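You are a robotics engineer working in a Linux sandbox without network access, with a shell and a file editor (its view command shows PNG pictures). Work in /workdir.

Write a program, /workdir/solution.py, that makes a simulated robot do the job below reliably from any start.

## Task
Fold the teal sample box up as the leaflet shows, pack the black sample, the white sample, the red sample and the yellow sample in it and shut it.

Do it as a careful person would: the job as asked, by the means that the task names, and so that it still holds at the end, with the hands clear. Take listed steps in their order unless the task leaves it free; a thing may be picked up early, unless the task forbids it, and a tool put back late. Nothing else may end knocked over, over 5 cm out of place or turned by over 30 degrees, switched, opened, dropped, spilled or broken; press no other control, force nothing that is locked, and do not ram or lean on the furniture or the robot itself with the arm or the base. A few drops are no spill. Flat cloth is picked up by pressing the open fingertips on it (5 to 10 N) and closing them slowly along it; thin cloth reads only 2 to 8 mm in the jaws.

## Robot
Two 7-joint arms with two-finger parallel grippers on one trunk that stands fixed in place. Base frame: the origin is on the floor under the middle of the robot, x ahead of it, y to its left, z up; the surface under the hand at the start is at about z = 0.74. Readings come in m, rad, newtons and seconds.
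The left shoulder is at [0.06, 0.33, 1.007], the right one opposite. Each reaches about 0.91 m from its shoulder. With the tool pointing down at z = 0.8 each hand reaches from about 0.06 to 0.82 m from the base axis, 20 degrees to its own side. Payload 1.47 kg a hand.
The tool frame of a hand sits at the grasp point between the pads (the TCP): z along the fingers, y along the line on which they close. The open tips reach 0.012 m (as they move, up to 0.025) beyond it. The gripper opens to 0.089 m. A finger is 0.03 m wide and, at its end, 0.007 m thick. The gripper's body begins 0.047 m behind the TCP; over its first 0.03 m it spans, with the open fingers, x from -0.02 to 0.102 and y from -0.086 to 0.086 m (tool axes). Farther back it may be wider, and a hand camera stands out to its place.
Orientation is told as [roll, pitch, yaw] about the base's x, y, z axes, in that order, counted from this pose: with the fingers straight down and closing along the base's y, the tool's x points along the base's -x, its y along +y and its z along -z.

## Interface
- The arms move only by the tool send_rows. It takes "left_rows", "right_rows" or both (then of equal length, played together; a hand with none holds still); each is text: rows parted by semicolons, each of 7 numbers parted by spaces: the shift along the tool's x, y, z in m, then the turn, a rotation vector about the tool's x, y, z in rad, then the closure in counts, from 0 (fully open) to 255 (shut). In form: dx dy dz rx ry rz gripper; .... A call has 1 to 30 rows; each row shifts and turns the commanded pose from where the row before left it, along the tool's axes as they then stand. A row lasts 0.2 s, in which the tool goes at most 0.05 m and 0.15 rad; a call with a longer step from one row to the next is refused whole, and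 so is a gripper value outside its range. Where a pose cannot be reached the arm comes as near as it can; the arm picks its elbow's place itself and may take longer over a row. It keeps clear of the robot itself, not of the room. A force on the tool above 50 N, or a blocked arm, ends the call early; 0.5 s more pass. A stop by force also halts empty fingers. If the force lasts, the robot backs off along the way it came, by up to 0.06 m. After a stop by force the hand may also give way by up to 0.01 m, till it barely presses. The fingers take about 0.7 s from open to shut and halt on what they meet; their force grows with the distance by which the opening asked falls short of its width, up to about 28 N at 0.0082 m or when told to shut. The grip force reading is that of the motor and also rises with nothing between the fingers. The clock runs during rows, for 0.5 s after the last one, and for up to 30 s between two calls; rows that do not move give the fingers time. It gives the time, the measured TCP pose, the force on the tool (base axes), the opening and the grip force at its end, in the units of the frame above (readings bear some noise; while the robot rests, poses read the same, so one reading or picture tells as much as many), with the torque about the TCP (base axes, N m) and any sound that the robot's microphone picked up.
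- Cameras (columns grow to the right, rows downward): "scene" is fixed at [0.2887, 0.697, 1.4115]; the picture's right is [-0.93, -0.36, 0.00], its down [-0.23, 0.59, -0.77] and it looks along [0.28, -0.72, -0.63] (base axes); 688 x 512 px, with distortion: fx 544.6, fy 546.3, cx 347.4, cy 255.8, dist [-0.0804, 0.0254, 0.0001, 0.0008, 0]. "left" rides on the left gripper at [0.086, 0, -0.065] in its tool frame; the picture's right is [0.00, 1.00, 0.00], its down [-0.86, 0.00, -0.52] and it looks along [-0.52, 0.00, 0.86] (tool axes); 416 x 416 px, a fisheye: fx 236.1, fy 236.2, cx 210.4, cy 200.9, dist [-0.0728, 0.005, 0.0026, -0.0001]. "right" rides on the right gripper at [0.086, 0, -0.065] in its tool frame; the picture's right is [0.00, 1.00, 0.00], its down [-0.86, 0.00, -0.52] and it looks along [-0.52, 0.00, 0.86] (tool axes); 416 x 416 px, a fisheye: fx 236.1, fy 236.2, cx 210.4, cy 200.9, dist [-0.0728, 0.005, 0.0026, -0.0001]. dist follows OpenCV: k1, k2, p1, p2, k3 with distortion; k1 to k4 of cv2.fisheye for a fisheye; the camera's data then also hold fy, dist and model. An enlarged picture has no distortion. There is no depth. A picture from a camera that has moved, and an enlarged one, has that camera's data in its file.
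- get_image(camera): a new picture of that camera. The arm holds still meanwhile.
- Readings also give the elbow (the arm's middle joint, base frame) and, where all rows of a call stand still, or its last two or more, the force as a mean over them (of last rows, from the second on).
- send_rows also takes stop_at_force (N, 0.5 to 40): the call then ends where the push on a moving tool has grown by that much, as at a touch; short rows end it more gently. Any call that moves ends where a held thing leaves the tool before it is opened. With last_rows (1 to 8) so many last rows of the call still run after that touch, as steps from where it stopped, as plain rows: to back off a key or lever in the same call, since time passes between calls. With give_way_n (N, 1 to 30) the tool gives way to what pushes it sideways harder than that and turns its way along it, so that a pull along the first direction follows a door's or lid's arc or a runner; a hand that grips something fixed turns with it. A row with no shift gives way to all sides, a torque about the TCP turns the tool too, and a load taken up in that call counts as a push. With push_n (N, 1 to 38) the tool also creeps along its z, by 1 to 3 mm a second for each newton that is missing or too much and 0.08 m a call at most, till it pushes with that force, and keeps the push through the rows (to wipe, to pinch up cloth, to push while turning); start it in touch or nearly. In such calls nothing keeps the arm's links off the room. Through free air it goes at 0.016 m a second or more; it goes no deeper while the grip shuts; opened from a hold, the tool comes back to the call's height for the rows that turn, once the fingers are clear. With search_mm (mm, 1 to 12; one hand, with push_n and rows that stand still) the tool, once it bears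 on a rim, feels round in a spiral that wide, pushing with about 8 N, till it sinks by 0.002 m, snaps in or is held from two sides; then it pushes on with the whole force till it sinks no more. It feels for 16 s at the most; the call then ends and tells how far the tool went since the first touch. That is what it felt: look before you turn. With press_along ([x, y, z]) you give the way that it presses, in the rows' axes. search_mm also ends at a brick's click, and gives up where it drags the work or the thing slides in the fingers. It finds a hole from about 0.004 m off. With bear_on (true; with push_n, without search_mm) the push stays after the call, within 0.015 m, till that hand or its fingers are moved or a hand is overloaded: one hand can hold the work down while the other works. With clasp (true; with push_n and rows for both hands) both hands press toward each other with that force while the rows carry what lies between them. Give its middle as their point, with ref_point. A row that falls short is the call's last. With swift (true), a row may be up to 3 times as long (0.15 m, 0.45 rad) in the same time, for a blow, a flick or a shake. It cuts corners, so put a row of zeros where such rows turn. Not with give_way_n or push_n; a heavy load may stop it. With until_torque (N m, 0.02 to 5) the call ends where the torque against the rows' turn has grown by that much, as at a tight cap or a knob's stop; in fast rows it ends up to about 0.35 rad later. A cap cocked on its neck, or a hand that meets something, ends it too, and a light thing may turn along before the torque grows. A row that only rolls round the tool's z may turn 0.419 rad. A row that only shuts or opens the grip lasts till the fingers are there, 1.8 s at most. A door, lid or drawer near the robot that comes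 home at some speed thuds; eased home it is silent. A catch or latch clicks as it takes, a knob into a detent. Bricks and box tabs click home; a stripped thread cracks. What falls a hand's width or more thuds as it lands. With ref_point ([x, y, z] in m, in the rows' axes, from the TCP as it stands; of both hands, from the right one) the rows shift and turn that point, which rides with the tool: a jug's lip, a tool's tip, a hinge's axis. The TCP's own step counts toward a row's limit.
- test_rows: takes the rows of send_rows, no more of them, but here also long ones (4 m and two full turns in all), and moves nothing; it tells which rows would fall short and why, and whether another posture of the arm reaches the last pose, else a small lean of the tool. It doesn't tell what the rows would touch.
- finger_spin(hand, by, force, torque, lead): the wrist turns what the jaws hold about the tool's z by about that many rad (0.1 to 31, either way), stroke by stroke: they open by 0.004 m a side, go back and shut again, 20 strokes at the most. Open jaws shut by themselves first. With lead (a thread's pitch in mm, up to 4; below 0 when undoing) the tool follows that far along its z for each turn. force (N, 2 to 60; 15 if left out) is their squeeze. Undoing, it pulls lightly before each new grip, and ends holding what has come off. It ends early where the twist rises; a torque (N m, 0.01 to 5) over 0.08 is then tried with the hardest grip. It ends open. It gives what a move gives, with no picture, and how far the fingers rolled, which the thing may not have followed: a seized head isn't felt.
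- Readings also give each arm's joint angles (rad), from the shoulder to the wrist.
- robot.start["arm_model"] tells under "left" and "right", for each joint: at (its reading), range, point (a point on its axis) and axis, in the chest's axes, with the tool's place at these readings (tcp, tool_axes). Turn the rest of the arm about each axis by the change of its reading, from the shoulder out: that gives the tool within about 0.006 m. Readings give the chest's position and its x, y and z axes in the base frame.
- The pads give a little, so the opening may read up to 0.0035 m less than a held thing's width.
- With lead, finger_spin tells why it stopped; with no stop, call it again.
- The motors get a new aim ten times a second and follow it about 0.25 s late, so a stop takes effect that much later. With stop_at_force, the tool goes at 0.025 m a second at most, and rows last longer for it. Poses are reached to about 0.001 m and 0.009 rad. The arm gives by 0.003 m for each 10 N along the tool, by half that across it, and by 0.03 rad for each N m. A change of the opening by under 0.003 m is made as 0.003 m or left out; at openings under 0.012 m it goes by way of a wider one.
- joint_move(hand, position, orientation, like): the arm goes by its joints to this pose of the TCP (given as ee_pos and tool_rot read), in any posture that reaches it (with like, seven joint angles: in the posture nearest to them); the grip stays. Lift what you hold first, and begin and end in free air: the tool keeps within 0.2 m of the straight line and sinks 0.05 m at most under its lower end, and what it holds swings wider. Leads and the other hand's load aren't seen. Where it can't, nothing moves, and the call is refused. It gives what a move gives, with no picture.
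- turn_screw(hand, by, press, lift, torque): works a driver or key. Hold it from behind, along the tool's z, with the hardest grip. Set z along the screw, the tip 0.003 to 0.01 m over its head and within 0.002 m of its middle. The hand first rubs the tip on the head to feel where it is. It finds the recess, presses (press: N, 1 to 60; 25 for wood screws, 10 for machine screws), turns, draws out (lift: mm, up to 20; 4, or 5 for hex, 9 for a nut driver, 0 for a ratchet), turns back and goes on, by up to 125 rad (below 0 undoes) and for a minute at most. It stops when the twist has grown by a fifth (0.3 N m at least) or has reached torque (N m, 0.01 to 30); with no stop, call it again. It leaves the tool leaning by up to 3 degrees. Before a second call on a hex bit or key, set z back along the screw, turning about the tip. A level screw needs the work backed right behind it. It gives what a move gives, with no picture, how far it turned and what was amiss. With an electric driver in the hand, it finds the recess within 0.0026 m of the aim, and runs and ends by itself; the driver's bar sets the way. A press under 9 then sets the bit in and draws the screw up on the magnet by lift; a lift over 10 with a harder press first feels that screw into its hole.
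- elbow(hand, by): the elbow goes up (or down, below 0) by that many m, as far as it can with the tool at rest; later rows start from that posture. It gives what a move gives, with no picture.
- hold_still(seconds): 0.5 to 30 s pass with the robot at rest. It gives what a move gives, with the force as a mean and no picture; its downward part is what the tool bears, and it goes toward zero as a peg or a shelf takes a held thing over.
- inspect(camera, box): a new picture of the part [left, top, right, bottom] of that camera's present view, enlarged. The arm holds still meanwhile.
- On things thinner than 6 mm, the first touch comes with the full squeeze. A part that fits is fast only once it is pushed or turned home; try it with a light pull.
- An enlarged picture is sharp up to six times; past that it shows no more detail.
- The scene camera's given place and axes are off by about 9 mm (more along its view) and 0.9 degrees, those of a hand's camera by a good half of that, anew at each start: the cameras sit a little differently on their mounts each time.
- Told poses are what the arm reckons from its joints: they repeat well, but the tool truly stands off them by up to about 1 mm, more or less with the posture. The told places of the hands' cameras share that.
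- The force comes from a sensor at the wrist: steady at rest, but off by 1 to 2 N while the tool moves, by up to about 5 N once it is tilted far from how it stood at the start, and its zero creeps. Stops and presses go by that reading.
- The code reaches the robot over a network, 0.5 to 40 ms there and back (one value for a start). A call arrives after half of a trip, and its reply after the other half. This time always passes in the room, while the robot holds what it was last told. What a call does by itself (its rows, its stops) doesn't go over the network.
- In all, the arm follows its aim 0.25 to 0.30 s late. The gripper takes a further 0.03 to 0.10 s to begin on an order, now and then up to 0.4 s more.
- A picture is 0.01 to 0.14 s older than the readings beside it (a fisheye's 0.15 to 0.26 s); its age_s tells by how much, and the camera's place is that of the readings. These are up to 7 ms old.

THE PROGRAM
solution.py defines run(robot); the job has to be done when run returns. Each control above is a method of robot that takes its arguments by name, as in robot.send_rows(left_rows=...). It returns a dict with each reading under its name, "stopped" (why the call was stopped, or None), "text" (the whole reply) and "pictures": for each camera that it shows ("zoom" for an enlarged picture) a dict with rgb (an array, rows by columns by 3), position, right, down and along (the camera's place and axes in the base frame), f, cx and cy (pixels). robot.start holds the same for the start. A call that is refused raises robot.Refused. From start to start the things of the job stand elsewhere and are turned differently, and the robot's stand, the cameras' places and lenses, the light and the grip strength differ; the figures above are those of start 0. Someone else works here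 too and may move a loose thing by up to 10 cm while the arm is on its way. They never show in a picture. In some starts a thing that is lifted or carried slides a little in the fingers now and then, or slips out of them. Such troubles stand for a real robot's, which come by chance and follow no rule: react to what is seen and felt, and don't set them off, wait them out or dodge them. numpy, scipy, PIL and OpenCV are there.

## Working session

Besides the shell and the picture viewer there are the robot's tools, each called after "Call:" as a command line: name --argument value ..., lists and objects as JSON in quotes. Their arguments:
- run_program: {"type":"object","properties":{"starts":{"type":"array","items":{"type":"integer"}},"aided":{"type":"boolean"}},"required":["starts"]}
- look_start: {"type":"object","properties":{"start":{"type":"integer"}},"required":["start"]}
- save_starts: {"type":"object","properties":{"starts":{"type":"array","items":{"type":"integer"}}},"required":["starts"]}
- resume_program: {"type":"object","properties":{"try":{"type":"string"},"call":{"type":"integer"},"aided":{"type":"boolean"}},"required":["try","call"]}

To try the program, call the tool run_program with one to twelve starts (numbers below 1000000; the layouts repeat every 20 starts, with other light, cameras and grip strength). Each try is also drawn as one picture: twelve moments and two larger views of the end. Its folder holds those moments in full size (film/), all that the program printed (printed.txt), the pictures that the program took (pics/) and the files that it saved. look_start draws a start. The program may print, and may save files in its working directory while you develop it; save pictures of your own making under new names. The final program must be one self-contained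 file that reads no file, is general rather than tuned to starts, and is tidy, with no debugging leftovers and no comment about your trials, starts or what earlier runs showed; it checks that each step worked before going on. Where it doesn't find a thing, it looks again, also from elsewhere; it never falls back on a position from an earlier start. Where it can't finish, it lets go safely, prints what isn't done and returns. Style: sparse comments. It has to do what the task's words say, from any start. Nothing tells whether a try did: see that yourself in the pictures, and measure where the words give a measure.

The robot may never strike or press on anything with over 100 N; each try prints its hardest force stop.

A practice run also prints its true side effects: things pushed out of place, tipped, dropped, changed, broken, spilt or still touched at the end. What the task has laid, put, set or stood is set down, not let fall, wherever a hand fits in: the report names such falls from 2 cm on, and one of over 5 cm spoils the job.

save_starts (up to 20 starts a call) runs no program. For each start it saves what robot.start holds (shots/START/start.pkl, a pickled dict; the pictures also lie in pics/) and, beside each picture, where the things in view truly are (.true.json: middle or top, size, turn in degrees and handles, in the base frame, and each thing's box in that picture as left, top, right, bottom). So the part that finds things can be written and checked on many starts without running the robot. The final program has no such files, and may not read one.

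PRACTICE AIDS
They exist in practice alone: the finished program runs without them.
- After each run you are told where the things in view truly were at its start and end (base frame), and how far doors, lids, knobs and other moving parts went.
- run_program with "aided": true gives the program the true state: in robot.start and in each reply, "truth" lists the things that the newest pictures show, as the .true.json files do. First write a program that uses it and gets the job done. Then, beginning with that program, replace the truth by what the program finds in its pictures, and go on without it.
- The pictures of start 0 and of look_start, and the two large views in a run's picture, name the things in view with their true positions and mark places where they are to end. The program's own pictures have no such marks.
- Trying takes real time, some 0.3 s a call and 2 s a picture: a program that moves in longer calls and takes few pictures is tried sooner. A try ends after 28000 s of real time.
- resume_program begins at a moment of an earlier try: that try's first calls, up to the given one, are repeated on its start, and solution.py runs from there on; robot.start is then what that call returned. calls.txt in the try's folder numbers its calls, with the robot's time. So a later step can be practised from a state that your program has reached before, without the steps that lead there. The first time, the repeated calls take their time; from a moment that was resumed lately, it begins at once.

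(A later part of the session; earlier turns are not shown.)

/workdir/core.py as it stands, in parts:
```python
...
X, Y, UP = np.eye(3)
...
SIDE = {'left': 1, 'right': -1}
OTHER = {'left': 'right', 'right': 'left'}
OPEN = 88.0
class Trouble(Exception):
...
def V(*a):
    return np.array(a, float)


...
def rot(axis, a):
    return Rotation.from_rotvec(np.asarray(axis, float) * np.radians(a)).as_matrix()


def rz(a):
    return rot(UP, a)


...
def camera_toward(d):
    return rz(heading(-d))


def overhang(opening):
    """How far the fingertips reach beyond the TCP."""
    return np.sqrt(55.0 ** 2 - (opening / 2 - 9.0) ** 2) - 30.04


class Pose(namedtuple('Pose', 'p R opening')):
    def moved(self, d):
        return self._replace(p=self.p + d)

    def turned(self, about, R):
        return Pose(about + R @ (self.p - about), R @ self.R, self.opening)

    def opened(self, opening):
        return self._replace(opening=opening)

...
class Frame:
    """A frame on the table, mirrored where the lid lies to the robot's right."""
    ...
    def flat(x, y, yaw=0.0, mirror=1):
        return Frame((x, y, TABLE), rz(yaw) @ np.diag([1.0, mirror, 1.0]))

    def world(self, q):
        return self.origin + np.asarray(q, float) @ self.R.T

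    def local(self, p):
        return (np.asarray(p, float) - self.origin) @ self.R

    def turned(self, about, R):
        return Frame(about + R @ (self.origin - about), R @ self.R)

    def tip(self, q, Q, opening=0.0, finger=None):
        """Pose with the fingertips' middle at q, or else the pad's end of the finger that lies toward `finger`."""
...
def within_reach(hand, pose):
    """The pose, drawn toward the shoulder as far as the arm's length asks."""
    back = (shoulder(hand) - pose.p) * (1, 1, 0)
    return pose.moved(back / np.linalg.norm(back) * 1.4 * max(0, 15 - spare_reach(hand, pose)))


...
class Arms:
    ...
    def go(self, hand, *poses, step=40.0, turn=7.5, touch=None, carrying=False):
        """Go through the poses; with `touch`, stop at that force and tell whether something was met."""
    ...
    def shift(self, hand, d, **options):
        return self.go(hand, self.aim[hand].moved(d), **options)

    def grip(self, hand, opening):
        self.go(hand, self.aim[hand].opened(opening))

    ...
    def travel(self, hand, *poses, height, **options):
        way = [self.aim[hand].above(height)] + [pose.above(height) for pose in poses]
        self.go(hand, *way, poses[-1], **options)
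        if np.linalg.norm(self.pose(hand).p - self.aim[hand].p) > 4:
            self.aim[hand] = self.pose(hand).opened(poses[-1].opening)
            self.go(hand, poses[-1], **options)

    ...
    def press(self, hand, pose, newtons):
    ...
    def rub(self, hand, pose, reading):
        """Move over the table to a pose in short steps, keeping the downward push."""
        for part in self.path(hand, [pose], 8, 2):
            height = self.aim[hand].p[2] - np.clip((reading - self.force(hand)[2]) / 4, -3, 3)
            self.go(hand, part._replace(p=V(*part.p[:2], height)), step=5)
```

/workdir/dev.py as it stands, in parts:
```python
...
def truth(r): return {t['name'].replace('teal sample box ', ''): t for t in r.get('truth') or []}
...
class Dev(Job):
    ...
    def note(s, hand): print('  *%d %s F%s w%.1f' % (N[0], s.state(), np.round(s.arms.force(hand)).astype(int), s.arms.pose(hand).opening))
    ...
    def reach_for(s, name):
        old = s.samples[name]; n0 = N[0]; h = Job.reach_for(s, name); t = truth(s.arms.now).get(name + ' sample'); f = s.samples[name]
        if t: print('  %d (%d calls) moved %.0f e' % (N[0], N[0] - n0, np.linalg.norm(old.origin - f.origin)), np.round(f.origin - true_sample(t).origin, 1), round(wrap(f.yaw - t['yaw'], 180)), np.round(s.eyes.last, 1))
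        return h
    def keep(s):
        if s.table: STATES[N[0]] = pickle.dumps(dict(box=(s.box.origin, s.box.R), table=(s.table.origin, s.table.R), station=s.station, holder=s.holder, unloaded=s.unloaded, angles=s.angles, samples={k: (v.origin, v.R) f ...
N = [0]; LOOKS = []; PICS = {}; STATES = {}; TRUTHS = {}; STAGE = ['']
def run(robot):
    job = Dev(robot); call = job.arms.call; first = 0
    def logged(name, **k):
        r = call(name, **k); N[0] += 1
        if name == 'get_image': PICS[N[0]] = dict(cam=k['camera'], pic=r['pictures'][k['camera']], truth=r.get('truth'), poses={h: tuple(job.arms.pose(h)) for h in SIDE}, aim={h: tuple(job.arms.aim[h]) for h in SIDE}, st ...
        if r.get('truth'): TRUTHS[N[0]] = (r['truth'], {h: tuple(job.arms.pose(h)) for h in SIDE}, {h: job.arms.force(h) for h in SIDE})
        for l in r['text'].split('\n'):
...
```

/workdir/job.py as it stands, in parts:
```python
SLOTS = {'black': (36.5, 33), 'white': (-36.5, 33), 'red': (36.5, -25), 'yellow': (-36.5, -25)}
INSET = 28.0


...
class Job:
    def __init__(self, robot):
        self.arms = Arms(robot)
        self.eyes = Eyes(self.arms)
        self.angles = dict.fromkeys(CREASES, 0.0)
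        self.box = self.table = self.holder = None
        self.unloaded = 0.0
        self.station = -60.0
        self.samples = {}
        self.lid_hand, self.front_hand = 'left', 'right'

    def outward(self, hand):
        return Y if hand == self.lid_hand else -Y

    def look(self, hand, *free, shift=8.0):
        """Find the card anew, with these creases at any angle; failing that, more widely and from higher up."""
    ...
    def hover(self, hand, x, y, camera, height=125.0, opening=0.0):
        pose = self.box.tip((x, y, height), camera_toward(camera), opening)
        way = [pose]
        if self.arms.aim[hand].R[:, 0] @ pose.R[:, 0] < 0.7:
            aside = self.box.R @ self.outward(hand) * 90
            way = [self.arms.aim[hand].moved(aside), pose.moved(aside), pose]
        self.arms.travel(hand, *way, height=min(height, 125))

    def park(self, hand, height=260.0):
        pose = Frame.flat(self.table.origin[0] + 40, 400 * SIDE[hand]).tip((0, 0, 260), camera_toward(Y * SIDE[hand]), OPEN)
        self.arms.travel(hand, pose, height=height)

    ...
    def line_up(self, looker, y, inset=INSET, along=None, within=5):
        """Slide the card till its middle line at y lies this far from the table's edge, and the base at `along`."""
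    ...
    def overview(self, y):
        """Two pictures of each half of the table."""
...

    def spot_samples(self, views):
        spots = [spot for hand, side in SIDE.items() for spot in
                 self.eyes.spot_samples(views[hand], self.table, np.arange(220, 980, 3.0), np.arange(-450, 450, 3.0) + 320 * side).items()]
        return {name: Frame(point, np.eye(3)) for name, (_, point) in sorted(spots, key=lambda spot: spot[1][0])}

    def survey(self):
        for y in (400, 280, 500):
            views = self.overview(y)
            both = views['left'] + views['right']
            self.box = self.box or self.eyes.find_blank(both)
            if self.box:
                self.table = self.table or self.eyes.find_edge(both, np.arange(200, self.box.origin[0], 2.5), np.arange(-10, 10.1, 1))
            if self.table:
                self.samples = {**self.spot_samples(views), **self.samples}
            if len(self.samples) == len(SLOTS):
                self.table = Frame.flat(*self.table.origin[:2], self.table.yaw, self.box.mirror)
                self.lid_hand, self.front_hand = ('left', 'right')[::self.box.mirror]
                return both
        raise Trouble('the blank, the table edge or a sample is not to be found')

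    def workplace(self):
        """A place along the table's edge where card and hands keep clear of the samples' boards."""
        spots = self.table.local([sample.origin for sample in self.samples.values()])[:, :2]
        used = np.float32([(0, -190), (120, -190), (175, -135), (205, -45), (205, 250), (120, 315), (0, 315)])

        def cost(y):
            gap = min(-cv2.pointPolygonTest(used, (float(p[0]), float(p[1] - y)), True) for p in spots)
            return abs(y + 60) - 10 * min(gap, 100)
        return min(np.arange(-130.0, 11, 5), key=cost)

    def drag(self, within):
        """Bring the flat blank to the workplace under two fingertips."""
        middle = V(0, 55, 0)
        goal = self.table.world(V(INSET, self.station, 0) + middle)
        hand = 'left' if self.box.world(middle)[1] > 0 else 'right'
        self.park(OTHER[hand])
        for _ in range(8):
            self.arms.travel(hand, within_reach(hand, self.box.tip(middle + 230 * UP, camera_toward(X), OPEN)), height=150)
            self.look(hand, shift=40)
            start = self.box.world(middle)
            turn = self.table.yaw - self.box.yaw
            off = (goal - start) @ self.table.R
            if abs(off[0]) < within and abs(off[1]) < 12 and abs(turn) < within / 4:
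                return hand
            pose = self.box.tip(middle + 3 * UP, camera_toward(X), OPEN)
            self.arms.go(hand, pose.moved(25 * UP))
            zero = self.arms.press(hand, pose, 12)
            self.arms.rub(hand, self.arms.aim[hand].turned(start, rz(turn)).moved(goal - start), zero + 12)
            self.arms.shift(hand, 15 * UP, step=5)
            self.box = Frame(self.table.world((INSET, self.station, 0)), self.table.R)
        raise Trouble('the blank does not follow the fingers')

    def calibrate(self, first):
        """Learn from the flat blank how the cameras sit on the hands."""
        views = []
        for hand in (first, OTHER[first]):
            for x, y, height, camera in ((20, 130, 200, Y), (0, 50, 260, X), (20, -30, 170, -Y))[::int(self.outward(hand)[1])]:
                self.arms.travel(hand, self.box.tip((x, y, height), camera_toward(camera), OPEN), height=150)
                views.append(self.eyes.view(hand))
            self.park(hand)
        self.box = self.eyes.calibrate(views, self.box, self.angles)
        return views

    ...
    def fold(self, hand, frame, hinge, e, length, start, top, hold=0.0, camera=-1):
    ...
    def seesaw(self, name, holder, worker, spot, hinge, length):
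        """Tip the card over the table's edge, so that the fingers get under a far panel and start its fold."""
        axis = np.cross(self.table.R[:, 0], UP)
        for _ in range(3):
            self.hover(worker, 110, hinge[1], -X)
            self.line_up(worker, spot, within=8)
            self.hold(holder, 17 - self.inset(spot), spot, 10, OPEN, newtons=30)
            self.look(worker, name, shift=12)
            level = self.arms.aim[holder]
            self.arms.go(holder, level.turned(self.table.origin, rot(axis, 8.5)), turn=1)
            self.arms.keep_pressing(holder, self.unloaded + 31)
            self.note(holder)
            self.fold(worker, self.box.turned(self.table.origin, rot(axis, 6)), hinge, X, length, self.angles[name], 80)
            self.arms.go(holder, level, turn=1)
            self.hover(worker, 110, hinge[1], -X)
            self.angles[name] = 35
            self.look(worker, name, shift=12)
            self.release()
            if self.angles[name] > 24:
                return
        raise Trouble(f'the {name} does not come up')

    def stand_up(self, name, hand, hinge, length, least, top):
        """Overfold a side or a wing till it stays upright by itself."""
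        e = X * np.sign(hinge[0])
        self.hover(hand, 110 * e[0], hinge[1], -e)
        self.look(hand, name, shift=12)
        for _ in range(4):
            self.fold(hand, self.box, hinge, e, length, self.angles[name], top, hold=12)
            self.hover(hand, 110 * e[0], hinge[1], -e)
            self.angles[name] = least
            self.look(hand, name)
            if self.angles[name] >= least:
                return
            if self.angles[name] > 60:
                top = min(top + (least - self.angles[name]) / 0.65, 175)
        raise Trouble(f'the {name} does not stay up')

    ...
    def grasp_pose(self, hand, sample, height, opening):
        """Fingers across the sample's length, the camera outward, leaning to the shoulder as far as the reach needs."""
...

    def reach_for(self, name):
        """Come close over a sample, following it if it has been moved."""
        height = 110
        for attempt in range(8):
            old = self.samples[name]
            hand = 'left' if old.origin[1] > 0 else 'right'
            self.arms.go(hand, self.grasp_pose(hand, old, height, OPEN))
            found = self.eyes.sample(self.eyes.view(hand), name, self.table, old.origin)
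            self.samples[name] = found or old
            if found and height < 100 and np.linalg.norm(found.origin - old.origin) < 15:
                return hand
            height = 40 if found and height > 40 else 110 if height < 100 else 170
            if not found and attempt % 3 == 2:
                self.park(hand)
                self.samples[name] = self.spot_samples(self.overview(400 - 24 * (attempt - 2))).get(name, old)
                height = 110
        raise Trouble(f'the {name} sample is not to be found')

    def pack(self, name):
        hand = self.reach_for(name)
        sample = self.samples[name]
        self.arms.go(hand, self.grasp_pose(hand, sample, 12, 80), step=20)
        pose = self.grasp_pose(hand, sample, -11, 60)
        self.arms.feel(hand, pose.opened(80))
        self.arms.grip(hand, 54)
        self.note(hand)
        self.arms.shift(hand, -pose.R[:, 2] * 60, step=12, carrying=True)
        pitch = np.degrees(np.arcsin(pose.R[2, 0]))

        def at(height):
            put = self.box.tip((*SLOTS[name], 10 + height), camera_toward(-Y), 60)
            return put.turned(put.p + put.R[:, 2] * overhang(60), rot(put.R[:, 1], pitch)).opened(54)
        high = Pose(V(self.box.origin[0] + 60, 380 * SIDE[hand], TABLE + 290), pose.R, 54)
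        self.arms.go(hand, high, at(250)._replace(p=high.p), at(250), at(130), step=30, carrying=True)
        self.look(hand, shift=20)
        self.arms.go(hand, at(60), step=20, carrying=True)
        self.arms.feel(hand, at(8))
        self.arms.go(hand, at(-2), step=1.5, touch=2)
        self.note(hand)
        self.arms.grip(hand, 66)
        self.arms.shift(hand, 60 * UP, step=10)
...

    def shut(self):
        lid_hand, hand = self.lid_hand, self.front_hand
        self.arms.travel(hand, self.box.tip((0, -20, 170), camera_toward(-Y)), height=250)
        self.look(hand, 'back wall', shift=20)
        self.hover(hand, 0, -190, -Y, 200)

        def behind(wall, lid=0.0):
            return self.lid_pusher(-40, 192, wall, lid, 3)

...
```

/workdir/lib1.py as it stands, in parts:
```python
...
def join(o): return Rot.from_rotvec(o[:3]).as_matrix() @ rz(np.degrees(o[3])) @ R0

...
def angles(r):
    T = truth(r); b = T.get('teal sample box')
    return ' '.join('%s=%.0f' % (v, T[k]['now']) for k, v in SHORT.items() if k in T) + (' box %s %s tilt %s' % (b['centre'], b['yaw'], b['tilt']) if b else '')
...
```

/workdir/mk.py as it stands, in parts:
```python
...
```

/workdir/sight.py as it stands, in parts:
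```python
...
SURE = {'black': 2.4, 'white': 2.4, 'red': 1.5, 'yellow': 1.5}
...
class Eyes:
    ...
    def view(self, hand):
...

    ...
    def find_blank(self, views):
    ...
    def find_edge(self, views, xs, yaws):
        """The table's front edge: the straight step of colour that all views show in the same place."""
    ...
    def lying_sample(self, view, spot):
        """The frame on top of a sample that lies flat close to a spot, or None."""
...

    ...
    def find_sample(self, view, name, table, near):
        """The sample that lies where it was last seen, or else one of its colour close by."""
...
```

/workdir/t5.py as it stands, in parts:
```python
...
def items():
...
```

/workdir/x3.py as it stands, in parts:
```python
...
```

```bash
cd /workdir && python3 - <<'EOF'
s=open('job.py').read()
a=s.index('    def spot_samples(self'); b=s.index('    def workplace')
s=s[:a]+'''    def spot_samples(self, views):
        """The strongest spot of each colour, with its strength."""
        spots = [spot for hand, side in SIDE.items() for spot in
                 self.eyes.spot_samples(views[hand], self.table, np.arange(220, 980, 3.0), np.arange(-450, 450, 3.0) + 320 * side)]
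        return {name: (strength, Frame(point, np.eye(3))) for strength, point, name in sorted(spots, key=lambda spot: spot[0]) if name}

    def survey(self):
        best = dict.fromkeys(SLOTS, (0, None))
        for y in (400, 280, 500):
            views = self.overview(y)
            both = views['left'] + views['right']
            self.box = self.box or self.eyes.find_blank(both)
            if self.box:
                self.table = self.table or self.eyes.find_edge(both, np.arange(200, self.box.origin[0], 2.5), np.arange(-10, 10.1, 1))
            if self.table:
                best.update({name: spot for name, spot in self.spot_samples(views).items() if spot[0] > best[name][0]})
            if all(best[name][0] > SURE[name] for name in SLOTS):
                break
        self.samples = {name: sample for name, (_, sample) in best.items()}
        if None in self.samples.values():
            raise Trouble('the blank, the table edge or a sample is not to be found')
        self.table = Frame.flat(*self.table.origin[:2], self.table.yaw, self.box.mirror)
        self.lid_hand, self.front_hand = ('left', 'right')[::self.box.mirror]
        return both

'''+s[b:]
a=s.index('    def drag(self'); b=s.index('    def calibrate(self')
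s=s[:a]+'''    def drag(self, within):
        """Bring the flat blank to the workplace under two fingertips, adding what the last move lost in slack."""
        middle = V(0, 55, 0)
        goal = self.table.world(V(INSET, self.station, 0) + middle)
        hand = 'left' if self.box.world(middle)[1] > 0 else 'right'
        self.park(OTHER[hand])
        allowed, extra = V(within, 12, within / 4), None
        for _ in range(9):
            self.arms.travel(hand, within_reach(hand, self.box.tip(middle + 230 * UP, camera_toward(X), OPEN)), height=150)
            self.look(hand, shift=40)
            start = self.box.world(middle)
            off = V(*((goal - start) @ self.table.R)[:2], self.table.yaw - self.box.yaw)
            if (np.abs(off) < allowed).all():
                return hand
            if extra is not None:
                self.slack = np.minimum(np.abs(off + extra), (4, 0, 5))
            extra = np.sign(off) * self.slack * (np.abs(off) > allowed / 2)
            move = off + extra
            pose = self.box.tip(middle + 3 * UP, camera_toward(X), OPEN)
            self.arms.go(hand, pose.moved(25 * UP))
            zero = self.arms.press(hand, pose, 12)
            self.arms.rub(hand, self.arms.aim[hand].turned(start, rz(move[2])).moved(self.table.R[:, :2] @ move[:2]), zero + 12)
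            self.arms.shift(hand, 15 * UP, step=5)
            self.box = Frame(self.table.world((INSET, self.station, 0)), self.table.R)
        raise Trouble('the blank does not follow the fingers')

'''+s[b:]
s=s.replace("        self.station = -60.0\n","        self.station = -60.0\n        self.slack = V(0, 0, 2)\n")
a=s.index('    def reach_for(self'); b=s.index('    def shut(self')
s=s[:a]+'''    def reach_for(self, name):
        """Come close over a sample, following it if it has been moved."""
        height, misses = 110, 0
        for _ in range(12):
            old = self.samples[name]
            hand = 'left' if old.origin[1] > 0 else 'right'
            pose = self.grasp_pose(hand, old, height, OPEN).moved(((0, 0, 0), (-70, 0, 70), (40, 60 * SIDE[hand], 70))[misses % 3])
            far = np.linalg.norm((pose.p - self.arms.aim[hand].p)[:2]) > 130
            self.arms.travel(hand, within_reach(hand, pose), height=200 * far)
            found = self.eyes.find_sample(self.eyes.view(hand), name, self.table, old.origin)
            self.samples[name] = found or old
            if found and height < 100 and np.linalg.norm(found.origin - old.origin) < 15:
                return hand
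            misses = 0 if found else misses + 1
            height = 40 if found and height > 100 else 110
            if misses and misses % 3 == 0:
                self.park(hand)
                strength, sample = self.spot_samples(self.overview(430 - 40 * misses)).get(name, (0, None))
                self.samples[name] = sample if strength > 0.8 * SURE[name] else old
        raise Trouble(f'the {name} sample is not to be found')

    def take(self, name):
        for _ in range(3):
            hand = self.reach_for(name)
            sample = self.samples[name]
            opening = 69 if np.abs(self.box.local(sample.origin)).max() < 85 else 80
            pose = self.grasp_pose(hand, sample, -11, 60)
            self.arms.go(hand, self.grasp_pose(hand, sample, 12, opening), step=20)
            blocked = self.arms.go(hand, pose.opened(opening), step=5, touch=6)
            if not blocked:
                self.arms.grip(hand, GRIP)
            self.note(hand)
            if not blocked and abs(self.arms.pose(hand).opening - 60) < 4:
                self.arms.shift(hand, -pose.R[:, 2] * 65, step=12, carrying=True)
                return hand
            self.arms.grip(hand, opening)
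            self.arms.shift(hand, -pose.R[:, 2] * 65, step=12)
        raise Trouble(f'the {name} sample cannot be gripped')

    def stow(self, hand, name):
        """Carry the sample round the lid and set it down level in its place."""
        held = self.arms.aim[hand]
        pitch = np.degrees(np.arcsin(held.R[2, 0]))

        def at(height):
            put = self.box.tip((*SLOTS[name], 10 + height), camera_toward(-Y), 60)
            return put.turned(put.p + put.R[:, 2] * overhang(60), rot(put.R[:, 1], pitch)).opened(GRIP)
        if np.linalg.norm((held.p - self.box.origin)[:2]) > 120:
            height = 200 if hand == self.lid_hand else 130
            beside = at(height).moved(self.box.R @ ((130 - SLOTS[name][0]) * X))
            turning = V(beside.p[0], 380 * SIDE[hand], beside.p[2])
            self.arms.go(hand, held._replace(p=turning), beside._replace(p=turning), beside, step=30, carrying=True)
        self.arms.go(hand, at(130), step=30, carrying=True)
        box = self.box
        self.look(hand, shift=20)
        if np.linalg.norm(self.box.origin - box.origin) < 7 and abs(self.box.yaw - box.yaw) < 3:
            self.box = box
        self.arms.go(hand, at(130), at(55), step=20, carrying=True)
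        if self.arms.go(hand, at(22), step=5, touch=4, carrying=True):
            raise Trouble(f'something is in the way of the {name} sample')
        self.arms.go(hand, at(-3), step=2, touch=2, carrying=True)
        self.note(hand)
        self.arms.grip(hand, 66)
        self.arms.shift(hand, 60 * UP, step=10)
        self.arms.shift(hand, 70 * UP)
        self.samples[name] = Frame(self.box.world((*SLOTS[name], 21)), rz(self.box.yaw))

    def pack(self, name):
        hand = self.take(name)
        self.stow(hand, name)
        lying = self.eyes.lying_sample(self.eyes.view(hand), self.samples[name].origin)
        print(lying and np.round(self.box.local(lying.origin)))
        self.park(hand)

'''+s[b:]
s=s.replace("INSET = 28.0","INSET = 28.0\nGRIP = 51.0")
# better viewpoint for sides and wings; ears get levered
s=s.replace('''    def stand_up(self, name, hand, hinge, length, least, top):''','''    def look_at_fold(self, hand, name, hinge):
        s = np.sign(hinge[0])
        self.hover(hand, 110 * s, hinge[1] + 65 * self.outward(hand)[1], -s * X)
        ears = [name.replace('side', ear) for ear in ('front ear', 'back ear')] if name.endswith('side') and self.angles[name] > 60 else []
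        self.look(hand, name, *ears, shift=12)

    def stand_up(self, name, hand, hinge, length, least, top):''')
s=s.replace('''            self.look(worker, name, shift=12)
            level''','''            self.look(worker, name, shift=12)
            level''')
s=s.replace('''            self.hover(worker, 110, hinge[1], -X)
            self.angles[name] = 35
            self.look(worker, name, shift=12)
''','''            self.angles[name] = 35
            self.look_at_fold(worker, name, hinge)
''')
s=s.replace('''            self.hover(worker, 110, hinge[1], -X)
            self.line_up(worker, spot, within=8)''','''            self.hover(worker, 110, hinge[1] + 65 * self.outward(worker)[1], -X)
            self.line_up(worker, spot, within=8)''')
s=s.replace('''        self.hover(hand, 110 * e[0], hinge[1], -e)
        self.look(hand, name, shift=12)
        for _ in range(4):
            self.fold(hand, self.box, hinge, e, length, self.angles[name], top, hold=12)
            self.hover(hand, 110 * e[0], hinge[1], -e)
            self.angles[name] = least
            self.look(hand, name)
''','''        self.look_at_fold(hand, name, hinge)
        for _ in range(4):
            self.fold(hand, self.box, hinge, e, length, self.angles[name], top, hold=12)
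            self.angles[name] = least
            self.look_at_fold(hand, name, hinge)
''')
open('job.py','w').write(s)
s=open('dev.py').read()
s=s.replace("np.round(s.eyes.last, 1))\n        return h","np.round(s.eyes.last, 1))\n        return h\n    def stow(s, hand, name):\n        n0 = N[0]\n        try: Job.stow(s, hand, name)\n        finally:\n            rel = []\n            for n in range(n0 - 1, N[0] + 1):\n                t = truth(dict(truth=TRUTHS[n][0])).get(name + ' sample') if n in TRUTHS else None\n                if t: p = Pose(*TRUTHS[n][1][hand]); rel.append((n, (V(*t['centre']) * 1000 - p.p) @ p.R, t['tilt']))\n            print('   held', ' '.join('%d:%s/%d' % (n, np.round(r).astype(int), a) for i, (n, r, a) in enumerate(rel) if i == 0 or 1.5 < np.linalg.norm(r - rel[i - 1][1]) and n < N[0] - 1))")
open('dev.py','w').write(s)
EOF
grep -n "def fold" -A 18 job.py | head -30; EXP=x3.py python3 mk.py dev
```

```text
220:    def fold(self, hand, frame, hinge, e, length, start, top, hold=0.0, camera=-1):
221-        def at(a, bite=3.0):
222-            low = np.interp(a, (0, 20, 50, 80), (11, 16, 16, 10))
223-            return pusher(frame, hinge, e, length, a, np.interp(a, (120, 160), (20, 12)), low, bite, camera)
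224-        first = max(0.0, min(start, 0.45 * start + 18))
225-        clear = at(first, -14)
226-        self.arms.go(hand, clear.moved(45 * UP))
227-        self.arms.feel(hand, clear)
228-        way = [at(a) for a in steps(first, top)]
229-        self.arms.go(hand, *way, step=5)
230-        if hold:
231-            self.arms.settle(hand, way[-1])
232-            self.arms.wait(hold)
233-        self.note(hand)
234-        back = [at(a) for a in steps(top, max(0.45 * (top - 20), 20), size=10)]
235-        self.arms.go(hand, *back, back[-1].moved(frame.R @ (8 * e + 50 * UP)), step=10)
236-
237-    def seesaw(self, name, holder, worker, spot, hinge, length):
238-        """Tip the card over the table's edge, so that the fingers get under a far panel and start its fold."""
```

Call:
run_program --starts '[46,58,29,28,30,35,21,23]' --aided true

```text
start 46: the program ran to its end; ended at 246 s after 207 calls; force stops 0; side effects: none; picture: runs/047_start46/film.png
truly, at the start (base frame, m): teal sample box middle [0.518, -0.021, 0.741], turned -137.0 degrees; black sample middle [0.706, 0.353, 0.761], turned 46.0 degrees; teal sample box inside top [0.519, -0.022, 0.743], turned -137.0 degrees; white sample middle [0.637, 0.419, 0.761], turned 46.0 degrees; red sample middle [0.546, -0.397, 0.761], turned -140.0 degrees; yellow sample middle [0.608, -0.47, 0.761], turned -140.0 degrees; teal sample box right back ear middle [0.506, -0.17, 0.741], turned to 0.0 degrees (shut 90.0, open 0.0); teal sample box right side middle [0.437, -0.097, 0.741], turned to 0.0 degrees (shut 90.0, open 0.0); teal sample box inner wall middle [0.411, 0.092, 0.741], turned to 0.0 degrees (shut 90.0, open 0.0); teal sample box wall top middle [0.43, 0.072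, 0.741], turned to -0.0 degrees (shut 90.0, open 0.0); teal sample box left front ear middle [0.528, 0.129, 0.741], turned to -0.0 degrees (shut 90.0, open 0.0); teal sample box front wall middle [0.448, 0.052, 0.741], turned to -0.0 degrees (shut 90.0, open 0.0); teal sample box right lid wing middle [0.581, -0.235, 0.741], turned to 0.0 degrees (shut 90.0, open 0.0); teal sample box right front ear middle [0.367, -0.022, 0.741], turned to -0.0 degrees (shut 90.0, open 0.0); teal sample box back wall middle [0.587, -0.094, 0.741], turned to -0.0 degrees (shut 90.0, open 0.0); teal sample box left side middle [0.598, 0.055, 0.741], turned to 0.0 degrees (shut 90.0, open 0.0)
truly, at the end (base frame, m): teal sample box middle [0.367, 0.059, 0.742], turned -171.0 degrees; black sample middle [0.706, 0.353, 0.761], turned 46.0 degrees; teal sample box inside top [0.368, 0.057, 0.743], turned -171.0 degrees; white sample middle [0.637, 0.419, 0.761], turned 46.0 degrees; red sample middle [0.546, -0.397, 0.761], turned -140.0 degrees; yellow sample middle [0.608, -0.47, 0.761], turned -140.0 degrees; teal sample box back wall middle [0.383, -0.041, 0.742], turned to -0.0 degrees (shut 90.0, open 0.0); teal sample box left back ear middle [0.492, -0.024, 0.742], turned to 0.0 degrees (shut 90.0, open 0.0); teal sample box left side middle [0.477, 0.075, 0.742], turned to 0.0 degrees (shut 90.0, open 0.0); teal sample box right back ear middle [0.274, -0.057, 0.742], turned to 0.0 degrees (shut 90.0, open 0.0); teal sample box right side middle [0.258, 0.042, 0.742], turned to 0.0 degrees (shut 90.0, open 0.0); teal sample box lid middle [0.397, -0.135, 0.741], turned to -0.0 degrees (shut 90.0, open 0.0); teal sample box front wall middle [0.352, 0.158, 0.742], turned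 to 0.0 degrees (shut 90.0, open 0.0); teal sample box left lid wing middle [0.497, -0.123, 0.742], turned to 0.0 degrees (shut 90.0, open 0.0); teal sample box right lid wing middle [0.299, -0.154, 0.742], turned to 0.0 degrees (shut 90.0, open 0.0); teal sample box wall top middle [0.348, 0.185, 0.742], turned to -0.0 degrees (shut 90.0, open 0.0)
truly, parts that move: teal sample box right back ear turns from 90 (shut) to 0 (open) degrees: 0 at the start, 0 to 0 on the way, 0 at the end; teal sample box right side turns from 90 (shut) to 0 (open) degrees: 0 at the start, 0 to 0 on the way, 0 at the end; teal sample box inner wall turns from 90 (shut) to 0 (open) degrees: 0 at the start, 0 to 0 on the way, 0 at the end; teal sample box wall top turns from 90 (shut) to 0 (open) degrees: -0 at the start, -0 to -0 on the way, -0 at the end; teal sample box left front ear turns from 90 (shut) to 0 (open) degrees: -0 at the start, -0 to -0 on the way, 0 at the end; teal sample box front wall turns from 90 (shut) to 0 (open) degrees: -0 at the start, -0 to -0 on the way, 0 at the end; teal sample box right lid wing turns from 90 (shut) to 0 (open) degrees: 0 at the start, 0 to 0 on the way, 0 at the end; teal sample box right front ear turns from 90 (shut) to 0 (open) degrees: -0 at the start, -0 to -0 on the way, 0 at the end
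[0] set @0
  edge 354.5 1.00 {'b': 7, 'w': 3, 'r': 10, 'y': 8}
  13 in159 y21 42.0 e(-0.5 -4.4 -0.3) s0.99  | 
  48 in33 y-38 20.5 e(0.9 -3.9 -0.3) s0.99  | 
  75 in18 y-54 11.7 e(0.6 -3.8 -0.2) s0.98  | 
  97 in16 y-59 9.0 e(0.5 -4.3 -0.3) s0.99  | 
  118 in14 y-60 8.8 e(0.6 -4.2 -0.1) s0.98  | 
  136 in14 y-61 8.6 e(1.3 -4.3 -0.3) s0.98  | 
  154 in13 y-61 8.4 e(0.5 -4.4 -0.4) s0.98  | 
  173 in14 y-61 7.9 e(0.7 -4.0 -0.2) s0.98  | 
  191 in14 y-62 7.6 e(1.3 -4.7 -0.5) s0.98  | 
TROUBLE 207 the blank does not follow the fingers ['set_up', 'set_up', 'drag']

start 58: the program ran to its end; ended at 466 s after 314 calls; force stops 0; side effects: none; picture: runs/047_start58/film.png
truly, at the start (base frame, m): teal sample box middle [0.634, -0.068, 0.741], turned 12.0 degrees; black sample middle [0.789, 0.488, 0.761], turned 129.0 degrees; teal sample box inside top [0.633, -0.067, 0.743], turned 12.0 degrees; white sample middle [0.714, 0.428, 0.761], turned 129.0 degrees; red sample middle [0.694, -0.392, 0.761], turned -63.0 degrees; yellow sample middle [0.78, -0.348, 0.761], turned -63.0 degrees; teal sample box left lid wing middle [0.494, 0.106, 0.741], turned to 0.0 degrees (shut 90.0, open 0.0); teal sample box lid flap middle [0.574, 0.213, 0.741], turned to 0.0 degrees (shut 90.0, open 0.0); teal sample box lid middle [0.593, 0.124, 0.741], turned to 0.0 degrees (shut 90.0, open 0.0); teal sample box left back ear middle [0.505, 0.007, 0.741], turned to 0.0 degrees (shut 90.0, open 0.0); teal sample box back wall middle [0.613, 0.03, 0.741], turned to -0.0 degrees (shut 90.0, open 0.0); teal sample box right lid wing middle [0.691, 0.148, 0.741], turned to 0.0 degrees (shut 90.0, open 0.0); teal sample box left side middle [0.526, -0.091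, 0.741], turned to 0.0 degrees (shut 90.0, open 0.0); teal sample box right back ear middle [0.721, 0.053, 0.741], turned to 0.0 degrees (shut 90.0, open 0.0)
truly, at the end (base frame, m): teal sample box middle [0.508, -0.061, 0.741], turned 1.0 degrees; black sample middle [0.543, -0.03, 0.752], turned 0.0 degrees; teal sample box inside top [0.508, -0.06, 0.743], turned 1.0 degrees; white sample middle [0.471, -0.033, 0.752], turned 1.0 degrees; red sample middle [0.544, -0.088, 0.752], turned 1.0 degrees; yellow sample middle [0.469, -0.087, 0.752], turned 0.0 degrees; teal sample box lid flap middle [0.504, 0.226, 0.741], turned to 0.0 degrees (shut 90.0, open 0.0); teal sample box inner wall middle [0.51, -0.216, 0.742], turned to -0.0 degrees (shut 90.0, open 0.0); teal sample box wall top middle [0.51, -0.189, 0.742], turned to -0.0 degrees (shut 90.0, open 0.0); teal sample box left front ear middle [0.399, -0.165, 0.742], turned to 0.0 degrees (shut 90.0, open 0.0); teal sample box front wall middle [0.509, -0.162, 0.742], turned to 0.1 degrees (shut 90.0, open 0.0); teal sample box left lid wing middle [0.405, 0.137, 0.742], turned to 0.0 degrees (shut 90.0, open 0.0); teal sample box lid middle [0.505, 0.135, 0.742], turned to -0.0 degrees (shut 90.0, open 0.0); parts board middle [0.737, -0.37, 0.746], turned -63.0 degrees; teal sample box right front ear middle [0.62, -0.162, 0.742], turned to 0.0 degrees (shut 90.0, open 0.0); teal sample box right lid wing middle [0.606, 0.139, 0.742], turned to 0.0 degrees (shut 90.0, open 0.0)
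truly, parts that move: teal sample box left lid wing turns from 90 (shut) to 0 (open) degrees: 0 at the start, 0 to 0 on the way, 0 at the end; teal sample box lid flap turns from 90 (shut) to 0 (open) degrees: 0 at the start, 0 to 0 on the way, 0 at the end; teal sample box lid turns from 90 (shut) to 0 (open) degrees: 0 at the start, 0 to 0 on the way, -0 at the end; teal sample box left back ear turns from 90 (shut) to 0 (open) degrees: 0 at the start, 0 to 0.1 on the way, 0.1 at the end; teal sample box back wall turns from 90 (shut) to 0 (open) degrees: -0 at the start, -0 to -0 on the way, 0 at the end; teal sample box right lid wing turns from 90 (shut) to 0 (open) degrees: 0 at the start, 0 to 0 on the way, 0 at the end; teal sample box left side turns from 90 (shut) to 0 (open) degrees: 0 at the start, 0 to 0 on the way, 0 at the end; teal sample box right back ear turns from 90 (shut) to 0 (open) degrees: 0 at the start, 0 to 0.1 on the way, 0.1 at the end
[0] set @0
  edge 392.5 0.00 {'b': 9, 'w': 9, 'r': 2, 'y': 7}
  12 in236 y-69 11.9 e(-5.2 0.3 -0.1) s0.99  | 
  50 in67 y-66 6.8 e(-3.8 0.3 -0.2) s0.99  | 
  68 in27 y-60 -1.1 e(-3.5 0.1 0.0) s0.99  | 
  85 in23 y-62 -1.1 e(-1.6 -1.2 -0.0) s0.99  | 
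  102 in34 y-58 3.8 e(-1.3 0.0 -0.2) s0.98  | 
  117 in28 y-58 2.1 e(-1.7 0.2 -0.1) s0.98  | 
  131 in28 y-59 2.0 e(-1.2 -0.6 -0.2) s0.99  | 
  147 in27 y-60 1.6 e(-1.1 -1.2 -0.2) s0.98  | 
  163 in27 y-59 1.4 e(-1.2 -0.3 -0.4) s0.98  | 
  179 in28 y-59 1.1 e(-1.2 -0.3 -0.0) s0.99  | 
  196 in26 y-58 1.0 e(-1.7 -0.3 -0.1) s0.99  | 
  edge 398.6 0.00 station -60 {'l': [-0.0, 0.0, 14.1, -0.1, 0.0, 0.3], 'r': [0.6, -5.4, 9.6, -0.3, -0.4, -0.1]}
[1] in @197
  215 in67 y-62 0.7 e(-0.8 -0.3 -0.4) s0.99  | 
  228 in108 y-63 0.4 e(-0.4 -0.3 -0.3) s0.98  | 
[2] packing the black sample @231
  239 (8 calls) moved 10 e [-0.3 -1.3 -2. ] 0 1.3
  *242  F[0 1 0] w60.8
  247 in109 y-59 0.6 e(-0.9 2.0 -0.2) s1.00  | 
  *250  F[0 0 0] w60.5
   held 242:[ 0  0 16]/0 251:[ 0  0 18]/0
[36. 32. 22.]
  lies [36. 32. 12.] 0 0
[3] packing the white sample @255
  259 (4 calls) moved 10 e [ 0.  -0.5 -1. ] 0 1.4
  *262  F[0 0 0] w59.9
  267 in107 y-61 0.6 e(-2.4 -0.1 -0.2) s0.99  | 
  *270  F[0 1 0] w59.9
   held 262:[ 2  0 17]/0 271:[ 1  0 22]/0
[-37.  30.  24.]
  lies [-36.  30.  12.] 1 0
[4] packing the red sample @275
  279 (4 calls) moved 2 e [-0.1  0.8  0. ] 0 1.3
  *282  F[0 0 1] w59.9
  286 in109 y-62 0.5 e(-1.0 -0.3 -0.2) s1.00  | 
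  *290  F[1 0 0] w59.9
   held 282:[ 1  0 19]/0
[ 34. -27.  20.]
  lies [ 37. -26.  12.] 1 0
[5] packing the yellow sample @295
  299 (4 calls) moved 8 e [-0.8  0.1 -1. ] 0 1.6
  *302  F[0 0 0] w60.5
  306 in109 y-61 0.5 e(-0.8 -0.2 -0.3) s0.98  | 
  *309  F[0 0 0] w59.9
   held 302:[-1  0 18]/0 304:[-1  0 25]/0
[-38. -25.  28.]
  lies [-38. -24.  12.] 0 0
DONE 314

start 29: the program ran to its end; ended at 260 s after 208 calls; force stops 0; side effects: none; picture: runs/047_start29/film.png
truly, at the start (base frame, m): teal sample box middle [0.616, 0.076, 0.741], turned 138.0 degrees; black sample middle [0.57, 0.374, 0.761], turned -38.0 degrees; teal sample box inside top [0.615, 0.074, 0.743], turned 138.0 degrees; white sample middle [0.629, 0.45, 0.761], turned -38.0 degrees; red sample middle [0.507, -0.409, 0.761], turned -58.0 degrees; yellow sample middle [0.589, -0.358, 0.761], turned -58.0 degrees; teal sample box lid flap middle [0.424, -0.138, 0.741], turned to 0.0 degrees (shut 90.0, open 0.0); teal sample box lid middle [0.485, -0.07, 0.741], turned to 0.0 degrees (shut 90.0, open 0.0); teal sample box left lid wing middle [0.558, -0.14, 0.741], turned to 0.0 degrees (shut 90.0, open 0.0); teal sample box right lid wing middle [0.408, -0.006, 0.741], turned to 0.0 degrees (shut 90.0, open 0.0); teal sample box back wall middle [0.549, 0.001, 0.741], turned to -0.0 degrees (shut 90.0, open 0.0); teal sample box right back ear middle [0.467, 0.075, 0.741], turned to 0.0 degrees (shut 90.0, open 0.0); teal sample box right side middle [0.534, 0.15, 0.741], turned to 0.0 degrees (shut 90.0, open 0.0); teal sample box left back ear middle [0.631, -0.073, 0.741], turned to 0.0 degrees (shut 90.0, open 0.0); teal sample box right front ear middle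 [0.602, 0.226, 0.741], turned to -0.0 degrees (shut 90.0, open 0.0); parts board middle [0.548, -0.384, 0.746], turned -58.0 degrees
truly, at the end (base frame, m): teal sample box middle [0.427, 0.057, 0.741], turned 172.0 degrees; black sample middle [0.57, 0.374, 0.761], turned -38.0 degrees; teal sample box inside top [0.427, 0.055, 0.743], turned 172.0 degrees; white sample middle [0.629, 0.45, 0.761], turned -38.0 degrees; red sample middle [0.507, -0.409, 0.761], turned -58.0 degrees; yellow sample middle [0.589, -0.358, 0.761], turned -58.0 degrees; teal sample box back wall middle [0.414, -0.043, 0.742], turned to 0.0 degrees (shut 90.0, open 0.0); teal sample box left back ear middle [0.523, -0.058, 0.742], turned to 0.0 degrees (shut 90.0, open 0.0); teal sample box left side middle [0.537, 0.042, 0.742], turned to 0.0 degrees (shut 90.0, open 0.0); teal sample box right back ear middle [0.304, -0.027, 0.742], turned to 0.0 degrees (shut 90.0, open 0.0); teal sample box right side middle [0.318, 0.072, 0.742], turned to 0.0 degrees (shut 90.0, open 0.0); teal sample box lid middle [0.401, -0.138, 0.742], turned to -0.0 degrees (shut 90.0, open 0.0); teal sample box front wall middle [0.441, 0.157, 0.742], turned to 0.0 degrees (shut 90.0, open 0.0); teal sample box left lid wing middle [0.5, -0.154, 0.742], turned to 0.0 degrees (shut 90.0, open 0.0); teal sample box right lid wing middle [0.301, -0.127, 0.742], turned to 0.0 degrees (shut 90.0, open 0.0); teal sample box wall top middle [0.445, 0.184, 0.742], turned to -0.0 degrees (shut 90.0, open 0.0)
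truly, parts that move: teal sample box lid flap turns from 90 (shut) to 0 (open) degrees: 0 at the start, 0 to 0 on the way, -0 at the end; teal sample box lid turns from 90 (shut) to 0 (open) degrees: 0 at the start, 0 to 0 on the way, -0 at the end; teal sample box left lid wing turns from 90 (shut) to 0 (open) degrees: 0 at the start, 0 to 0 on the way, 0 at the end; teal sample box right lid wing turns from 90 (shut) to 0 (open) degrees: 0 at the start, 0 to 0 on the way, 0 at the end; teal sample box back wall turns from 90 (shut) to 0 (open) degrees: -0 at the start, -0 to -0 on the way, 0 at the end; teal sample box right back ear turns from 90 (shut) to 0 (open) degrees: 0 at the start, 0 to 0 on the way, 0 at the end; teal sample box right side turns from 90 (shut) to 0 (open) degrees: 0 at the start, 0 to 0 on the way, 0 at the end; teal sample box left back ear turns from 90 (shut) to 0 (open) degrees: 0 at the start, 0 to 0 on the way, 0 at the end
[0] set @0
  edge 395.5 0.00 {'b': 8, 'w': 12, 'r': 12, 'y': 14}
  13 in219 y-82 -42.1 e(-5.6 -3.9 -0.0) s0.98  | 
  50 in81 y-76 -24.6 e(-5.1 -1.0 -0.0) s0.97  | 
  78 in46 y-69 -15.1 e(-4.1 -1.7 -0.1) s0.99  | 
  99 in33 y-64 -10.0 e(-3.9 -2.2 -0.2) s0.98  | 
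  118 in29 y-62 -9.3 e(-4.7 -2.0 -0.2) s0.98  | 
  137 in30 y-62 -8.8 e(-3.9 -2.6 -0.1) s0.98  | 
  156 in28 y-61 -8.6 e(-4.3 -2.3 -0.2) s0.98  | 
  174 in28 y-61 -8.4 e(-4.3 -2.5 -0.4) s0.98  | 
  192 in28 y-60 -8.1 e(-4.6 -2.1 -0.1) s0.98  | 
TROUBLE 208 the blank does not follow the fingers ['set_up', 'set_up', 'drag']

start 28: the program ran to its end; ended at 208 s after 132 calls; force stops 0; side effects: sample black is still touched; picture: runs/047_start28/film.png
truly, at the start (base frame, m): teal sample box middle [0.586, -0.149, 0.741], turned -13.0 degrees; black sample middle [0.528, 0.263, 0.761], turned -57.0 degrees; teal sample box inside top [0.586, -0.148, 0.743], turned -13.0 degrees; white sample middle [0.608, 0.316, 0.761], turned -57.0 degrees; red sample middle [0.787, -0.431, 0.761], turned 132.0 degrees; yellow sample middle [0.715, -0.495, 0.761], turned 132.0 degrees; teal sample box inner wall middle [0.552, -0.301, 0.741], turned to 0.0 degrees (shut 90.0, open 0.0); teal sample box wall top middle [0.558, -0.275, 0.741], turned to -0.0 degrees (shut 90.0, open 0.0); teal sample box front wall middle [0.564, -0.248, 0.741], turned to -0.0 degrees (shut 90.0, open 0.0); teal sample box right front ear middle [0.672, -0.273, 0.741], turned to -0.0 degrees (shut 90.0, open 0.0); teal sample box left front ear middle [0.456, -0.225, 0.741], turned to -0.0 degrees (shut 90.0, open 0.0); teal sample box left lid wing middle [0.531, 0.067, 0.741], turned to 0.0 degrees (shut 90.0, open 0.0); teal sample box right side middle [0.694, -0.174, 0.741], turned to 0.0 degrees (shut 90.0, open 0.0); teal sample box left side middle [0.478, -0.125, 0.741], turned to 0.0 degrees (shut 90.0, open 0.0); teal sample box left back ear middle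 [0.5, -0.028, 0.741], turned to 0.0 degrees (shut 90.0, open 0.0); parts board middle [0.751, -0.463, 0.746], turned 132.0 degrees
truly, at the end (base frame, m): teal sample box middle [0.511, -0.131, 0.742], turned 1.0 degrees; black sample middle [0.638, -0.052, 0.953], turned -179.0 degrees; teal sample box inside top [0.511, -0.129, 0.743], turned 1.0 degrees; white sample middle [0.608, 0.316, 0.761], turned -57.0 degrees; red sample middle [0.787, -0.431, 0.761], turned 132.0 degrees; yellow sample middle [0.715, -0.495, 0.761], turned 132.0 degrees; teal sample box right back ear middle [0.62, -0.029, 0.742], turned to 0.0 degrees (shut 90.0, open 0.0); teal sample box right side middle [0.622, -0.129, 0.742], turned to 0.0 degrees (shut 90.0, open 0.0); teal sample box right lid wing middle [0.608, 0.07, 0.742], turned to 0.0 degrees (shut 90.0, open 0.0); teal sample box back wall middle [0.51, -0.03, 0.742], turned to -0.0 degrees (shut 90.0, open 0.0); leaflet middle [0.889, -0.044, 0.873], turned -74.0 degrees; teal sample box lid middle [0.508, 0.066, 0.741], turned to 0.0 degrees (shut 90.0, open 0.0); teal sample box right front ear middle [0.623, -0.231, 0.742], turned to 0.0 degrees (shut 90.0, open 0.0); teal sample box inner wall middle [0.514, -0.286, 0.742], turned to -0.0 degrees (shut 90.0, open 0.0); teal sample box wall top middle [0.513, -0.259, 0.742], turned to -0.0 degrees (shut 90.0, open 0.0); teal sample box front wall middle [0.513, -0.231, 0.742], turned to 0.1 degrees (shut 90.0, open 0.0)
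truly, parts that move: teal sample box inner wall turns from 90 (shut) to 0 (open) degrees: 0 at the start, 0 to 0 on the way, -0 at the end; teal sample box wall top turns from 90 (shut) to 0 (open) degrees: -0 at the start, -0 to -0 on the way, -0 at the end; teal sample box front wall turns from 90 (shut) to 0 (open) degrees: -0 at the start, -0 to 0.1 on the way, 0.1 at the end; teal sample box right front ear turns from 90 (shut) to 0 (open) degrees: -0 at the start, -0 to -0 on the way, 0 at the end; teal sample box left front ear turns from 90 (shut) to 0 (open) degrees: -0 at the start, -0 to -0 on the way, 0 at the end; teal sample box left lid wing turns from 90 (shut) to 0 (open) degrees: 0 at the start, 0 to 0 on the way, 0 at the end; teal sample box right side turns from 90 (shut) to 0 (open) degrees: 0 at the start, 0 to 0 on the way, 0 at the end; teal sample box left side turns from 90 (shut) to 0 (open) degrees: 0 at the start, 0 to 0.1 on the way, 0.1 at the end
[0] set @0
  edge 394.7 0.00 {'b': 8, 'w': 4, 'r': 7, 'y': 7}
  13 in186 y-150 -12.5 e(-4.8 -1.3 0.3) s0.99  | 
  49 in50 y-128 -3.8 e(-2.4 -1.5 0.2) s0.99  | 
  67 in30 y-128 1.1 e(-2.6 -1.3 0.0) s0.99  | 
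  84 in26 y-126 0.9 e(-1.3 0.5 -0.2) s0.98  | 
  edge 399.5 0.00 station -130 {'l': [3.4, 0.8, 0.4, -0.0, 0.1, -0.0], 'r': [-1.3, -2.8, -1.1, 0.3, -0.4, -0.1]}
[1] in @85
  106 in68 y-132 1.0 e(0.0 0.6 -0.1) s0.99  | 
  119 in110 y-132 0.7 e(0.5 0.6 0.0) s0.96  | 
[2] packing the black sample @122
  126 (4 calls) moved 7 e [-2.3 -0.1 -1. ] 1 1.6
  *129  F[0 0 0] w60.1
  NOTE[132] left hand out of reach, approached as far as the arm can: row 9 (row 9: the arm is stretched; short by 0.02 m and 0.0 rad)
   held 129:[ 3  0 16]/0
TROUBLE 132 the left hand cannot reach a pose ['<lambda>', '_pack', 'pack', 'stow', 'stow', 'go']

start 30: the program ran to its end; ended at 275 s after 209 calls; force stops 0; side effects: none; picture: runs/047_start30/film.png
truly, at the start (base frame, m): teal sample box middle [0.507, -0.115, 0.741], turned 33.0 degrees; black sample middle [0.544, 0.305, 0.761], turned -82.0 degrees; teal sample box inside top [0.506, -0.113, 0.743], turned 33.0 degrees; white sample middle [0.639, 0.319, 0.761], turned -82.0 degrees; red sample middle [0.646, -0.419, 0.761], turned -81.0 degrees; yellow sample middle [0.741, -0.405, 0.761], turned -81.0 degrees; teal sample box inner wall middle [0.591, -0.245, 0.741], turned to -0.0 degrees (shut 90.0, open 0.0); teal sample box wall top middle [0.576, -0.222, 0.741], turned to -0.0 degrees (shut 90.0, open 0.0); teal sample box front wall middle [0.562, -0.199, 0.741], turned to -0.0 degrees (shut 90.0, open 0.0); teal sample box left front ear middle [0.469, -0.26, 0.741], turned to -0.0 degrees (shut 90.0, open 0.0); teal sample box right lid wing middle [0.483, 0.107, 0.741], turned to 0.0 degrees (shut 90.0, open 0.0); teal sample box right front ear middle [0.655, -0.141, 0.741], turned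 to -0.0 degrees (shut 90.0, open 0.0); teal sample box lid middle [0.401, 0.051, 0.741], turned to -0.0 degrees (shut 90.0, open 0.0); teal sample box lid flap middle [0.351, 0.127, 0.741], turned to 0.0 degrees (shut 90.0, open 0.0); parts board middle [0.693, -0.412, 0.746], turned -81.0 degrees; teal sample box right back ear middle [0.546, 0.03, 0.741], turned to 0.0 degrees (shut 90.0, open 0.0)
truly, at the end (base frame, m): teal sample box middle [0.372, -0.078, 0.742], turned 10.0 degrees; black sample middle [0.544, 0.305, 0.761], turned -82.0 degrees; teal sample box inside top [0.372, -0.077, 0.743], turned 10.0 degrees; white sample middle [0.639, 0.319, 0.761], turned -82.0 degrees; red sample middle [0.646, -0.419, 0.761], turned -81.0 degrees; yellow sample middle [0.741, -0.405, 0.761], turned -81.0 degrees; teal sample box back wall middle [0.356, 0.021, 0.742], turned to -0.0 degrees (shut 90.0, open 0.0); teal sample box right back ear middle [0.465, 0.039, 0.742], turned to 0.1 degrees (shut 90.0, open 0.0); teal sample box right side middle [0.482, -0.06, 0.742], turned to 0.0 degrees (shut 90.0, open 0.0); teal sample box left back ear middle [0.247, 0.002, 0.742], turned to 0.0 degrees (shut 90.0, open 0.0); teal sample box lid middle [0.34, 0.115, 0.741], turned to 0.0 degrees (shut 90.0, open 0.0); teal sample box left side middle [0.263, -0.097, 0.742], turned to 0.0 degrees (shut 90.0, open 0.0); teal sample box right lid wing middle [0.438, 0.135, 0.742], turned to 0.0 degrees (shut 90.0, open 0.0); teal sample box front wall middle [0.389, -0.178, 0.742], turned to 0.0 degrees (shut 90.0, open 0.0); teal sample box left lid wing middle [0.24, 0.102, 0.742], turned to 0.0 degrees (shut 90.0, open 0.0); teal sample box right front ear middle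 [0.499, -0.161, 0.742], turned to -0.0 degrees (shut 90.0, open 0.0)
truly, parts that move: teal sample box inner wall turns from 90 (shut) to 0 (open) degrees: -0 at the start, -0 to -0 on the way, -0 at the end; teal sample box wall top turns from 90 (shut) to 0 (open) degrees: -0 at the start, -0 to -0 on the way, -0 at the end; teal sample box front wall turns from 90 (shut) to 0 (open) degrees: -0 at the start, -0 to -0 on the way, 0 at the end; teal sample box left front ear turns from 90 (shut) to 0 (open) degrees: -0 at the start, -0 to -0 on the way, -0 at the end; teal sample box right lid wing turns from 90 (shut) to 0 (open) degrees: 0 at the start, 0 to 0 on the way, 0 at the end; teal sample box right front ear turns from 90 (shut) to 0 (open) degrees: -0 at the start, -0 to -0 on the way, -0 at the end; teal sample box lid turns from 90 (shut) to 0 (open) degrees: -0 at the start, -0 to -0 on the way, 0 at the end; teal sample box lid flap turns from 90 (shut) to 0 (open) degrees: 0 at the start, 0 to 0 on the way, -0 at the end
[0] set @0
  edge 349.7 0.00 {'b': 12, 'w': 10, 'r': 7, 'y': 5}
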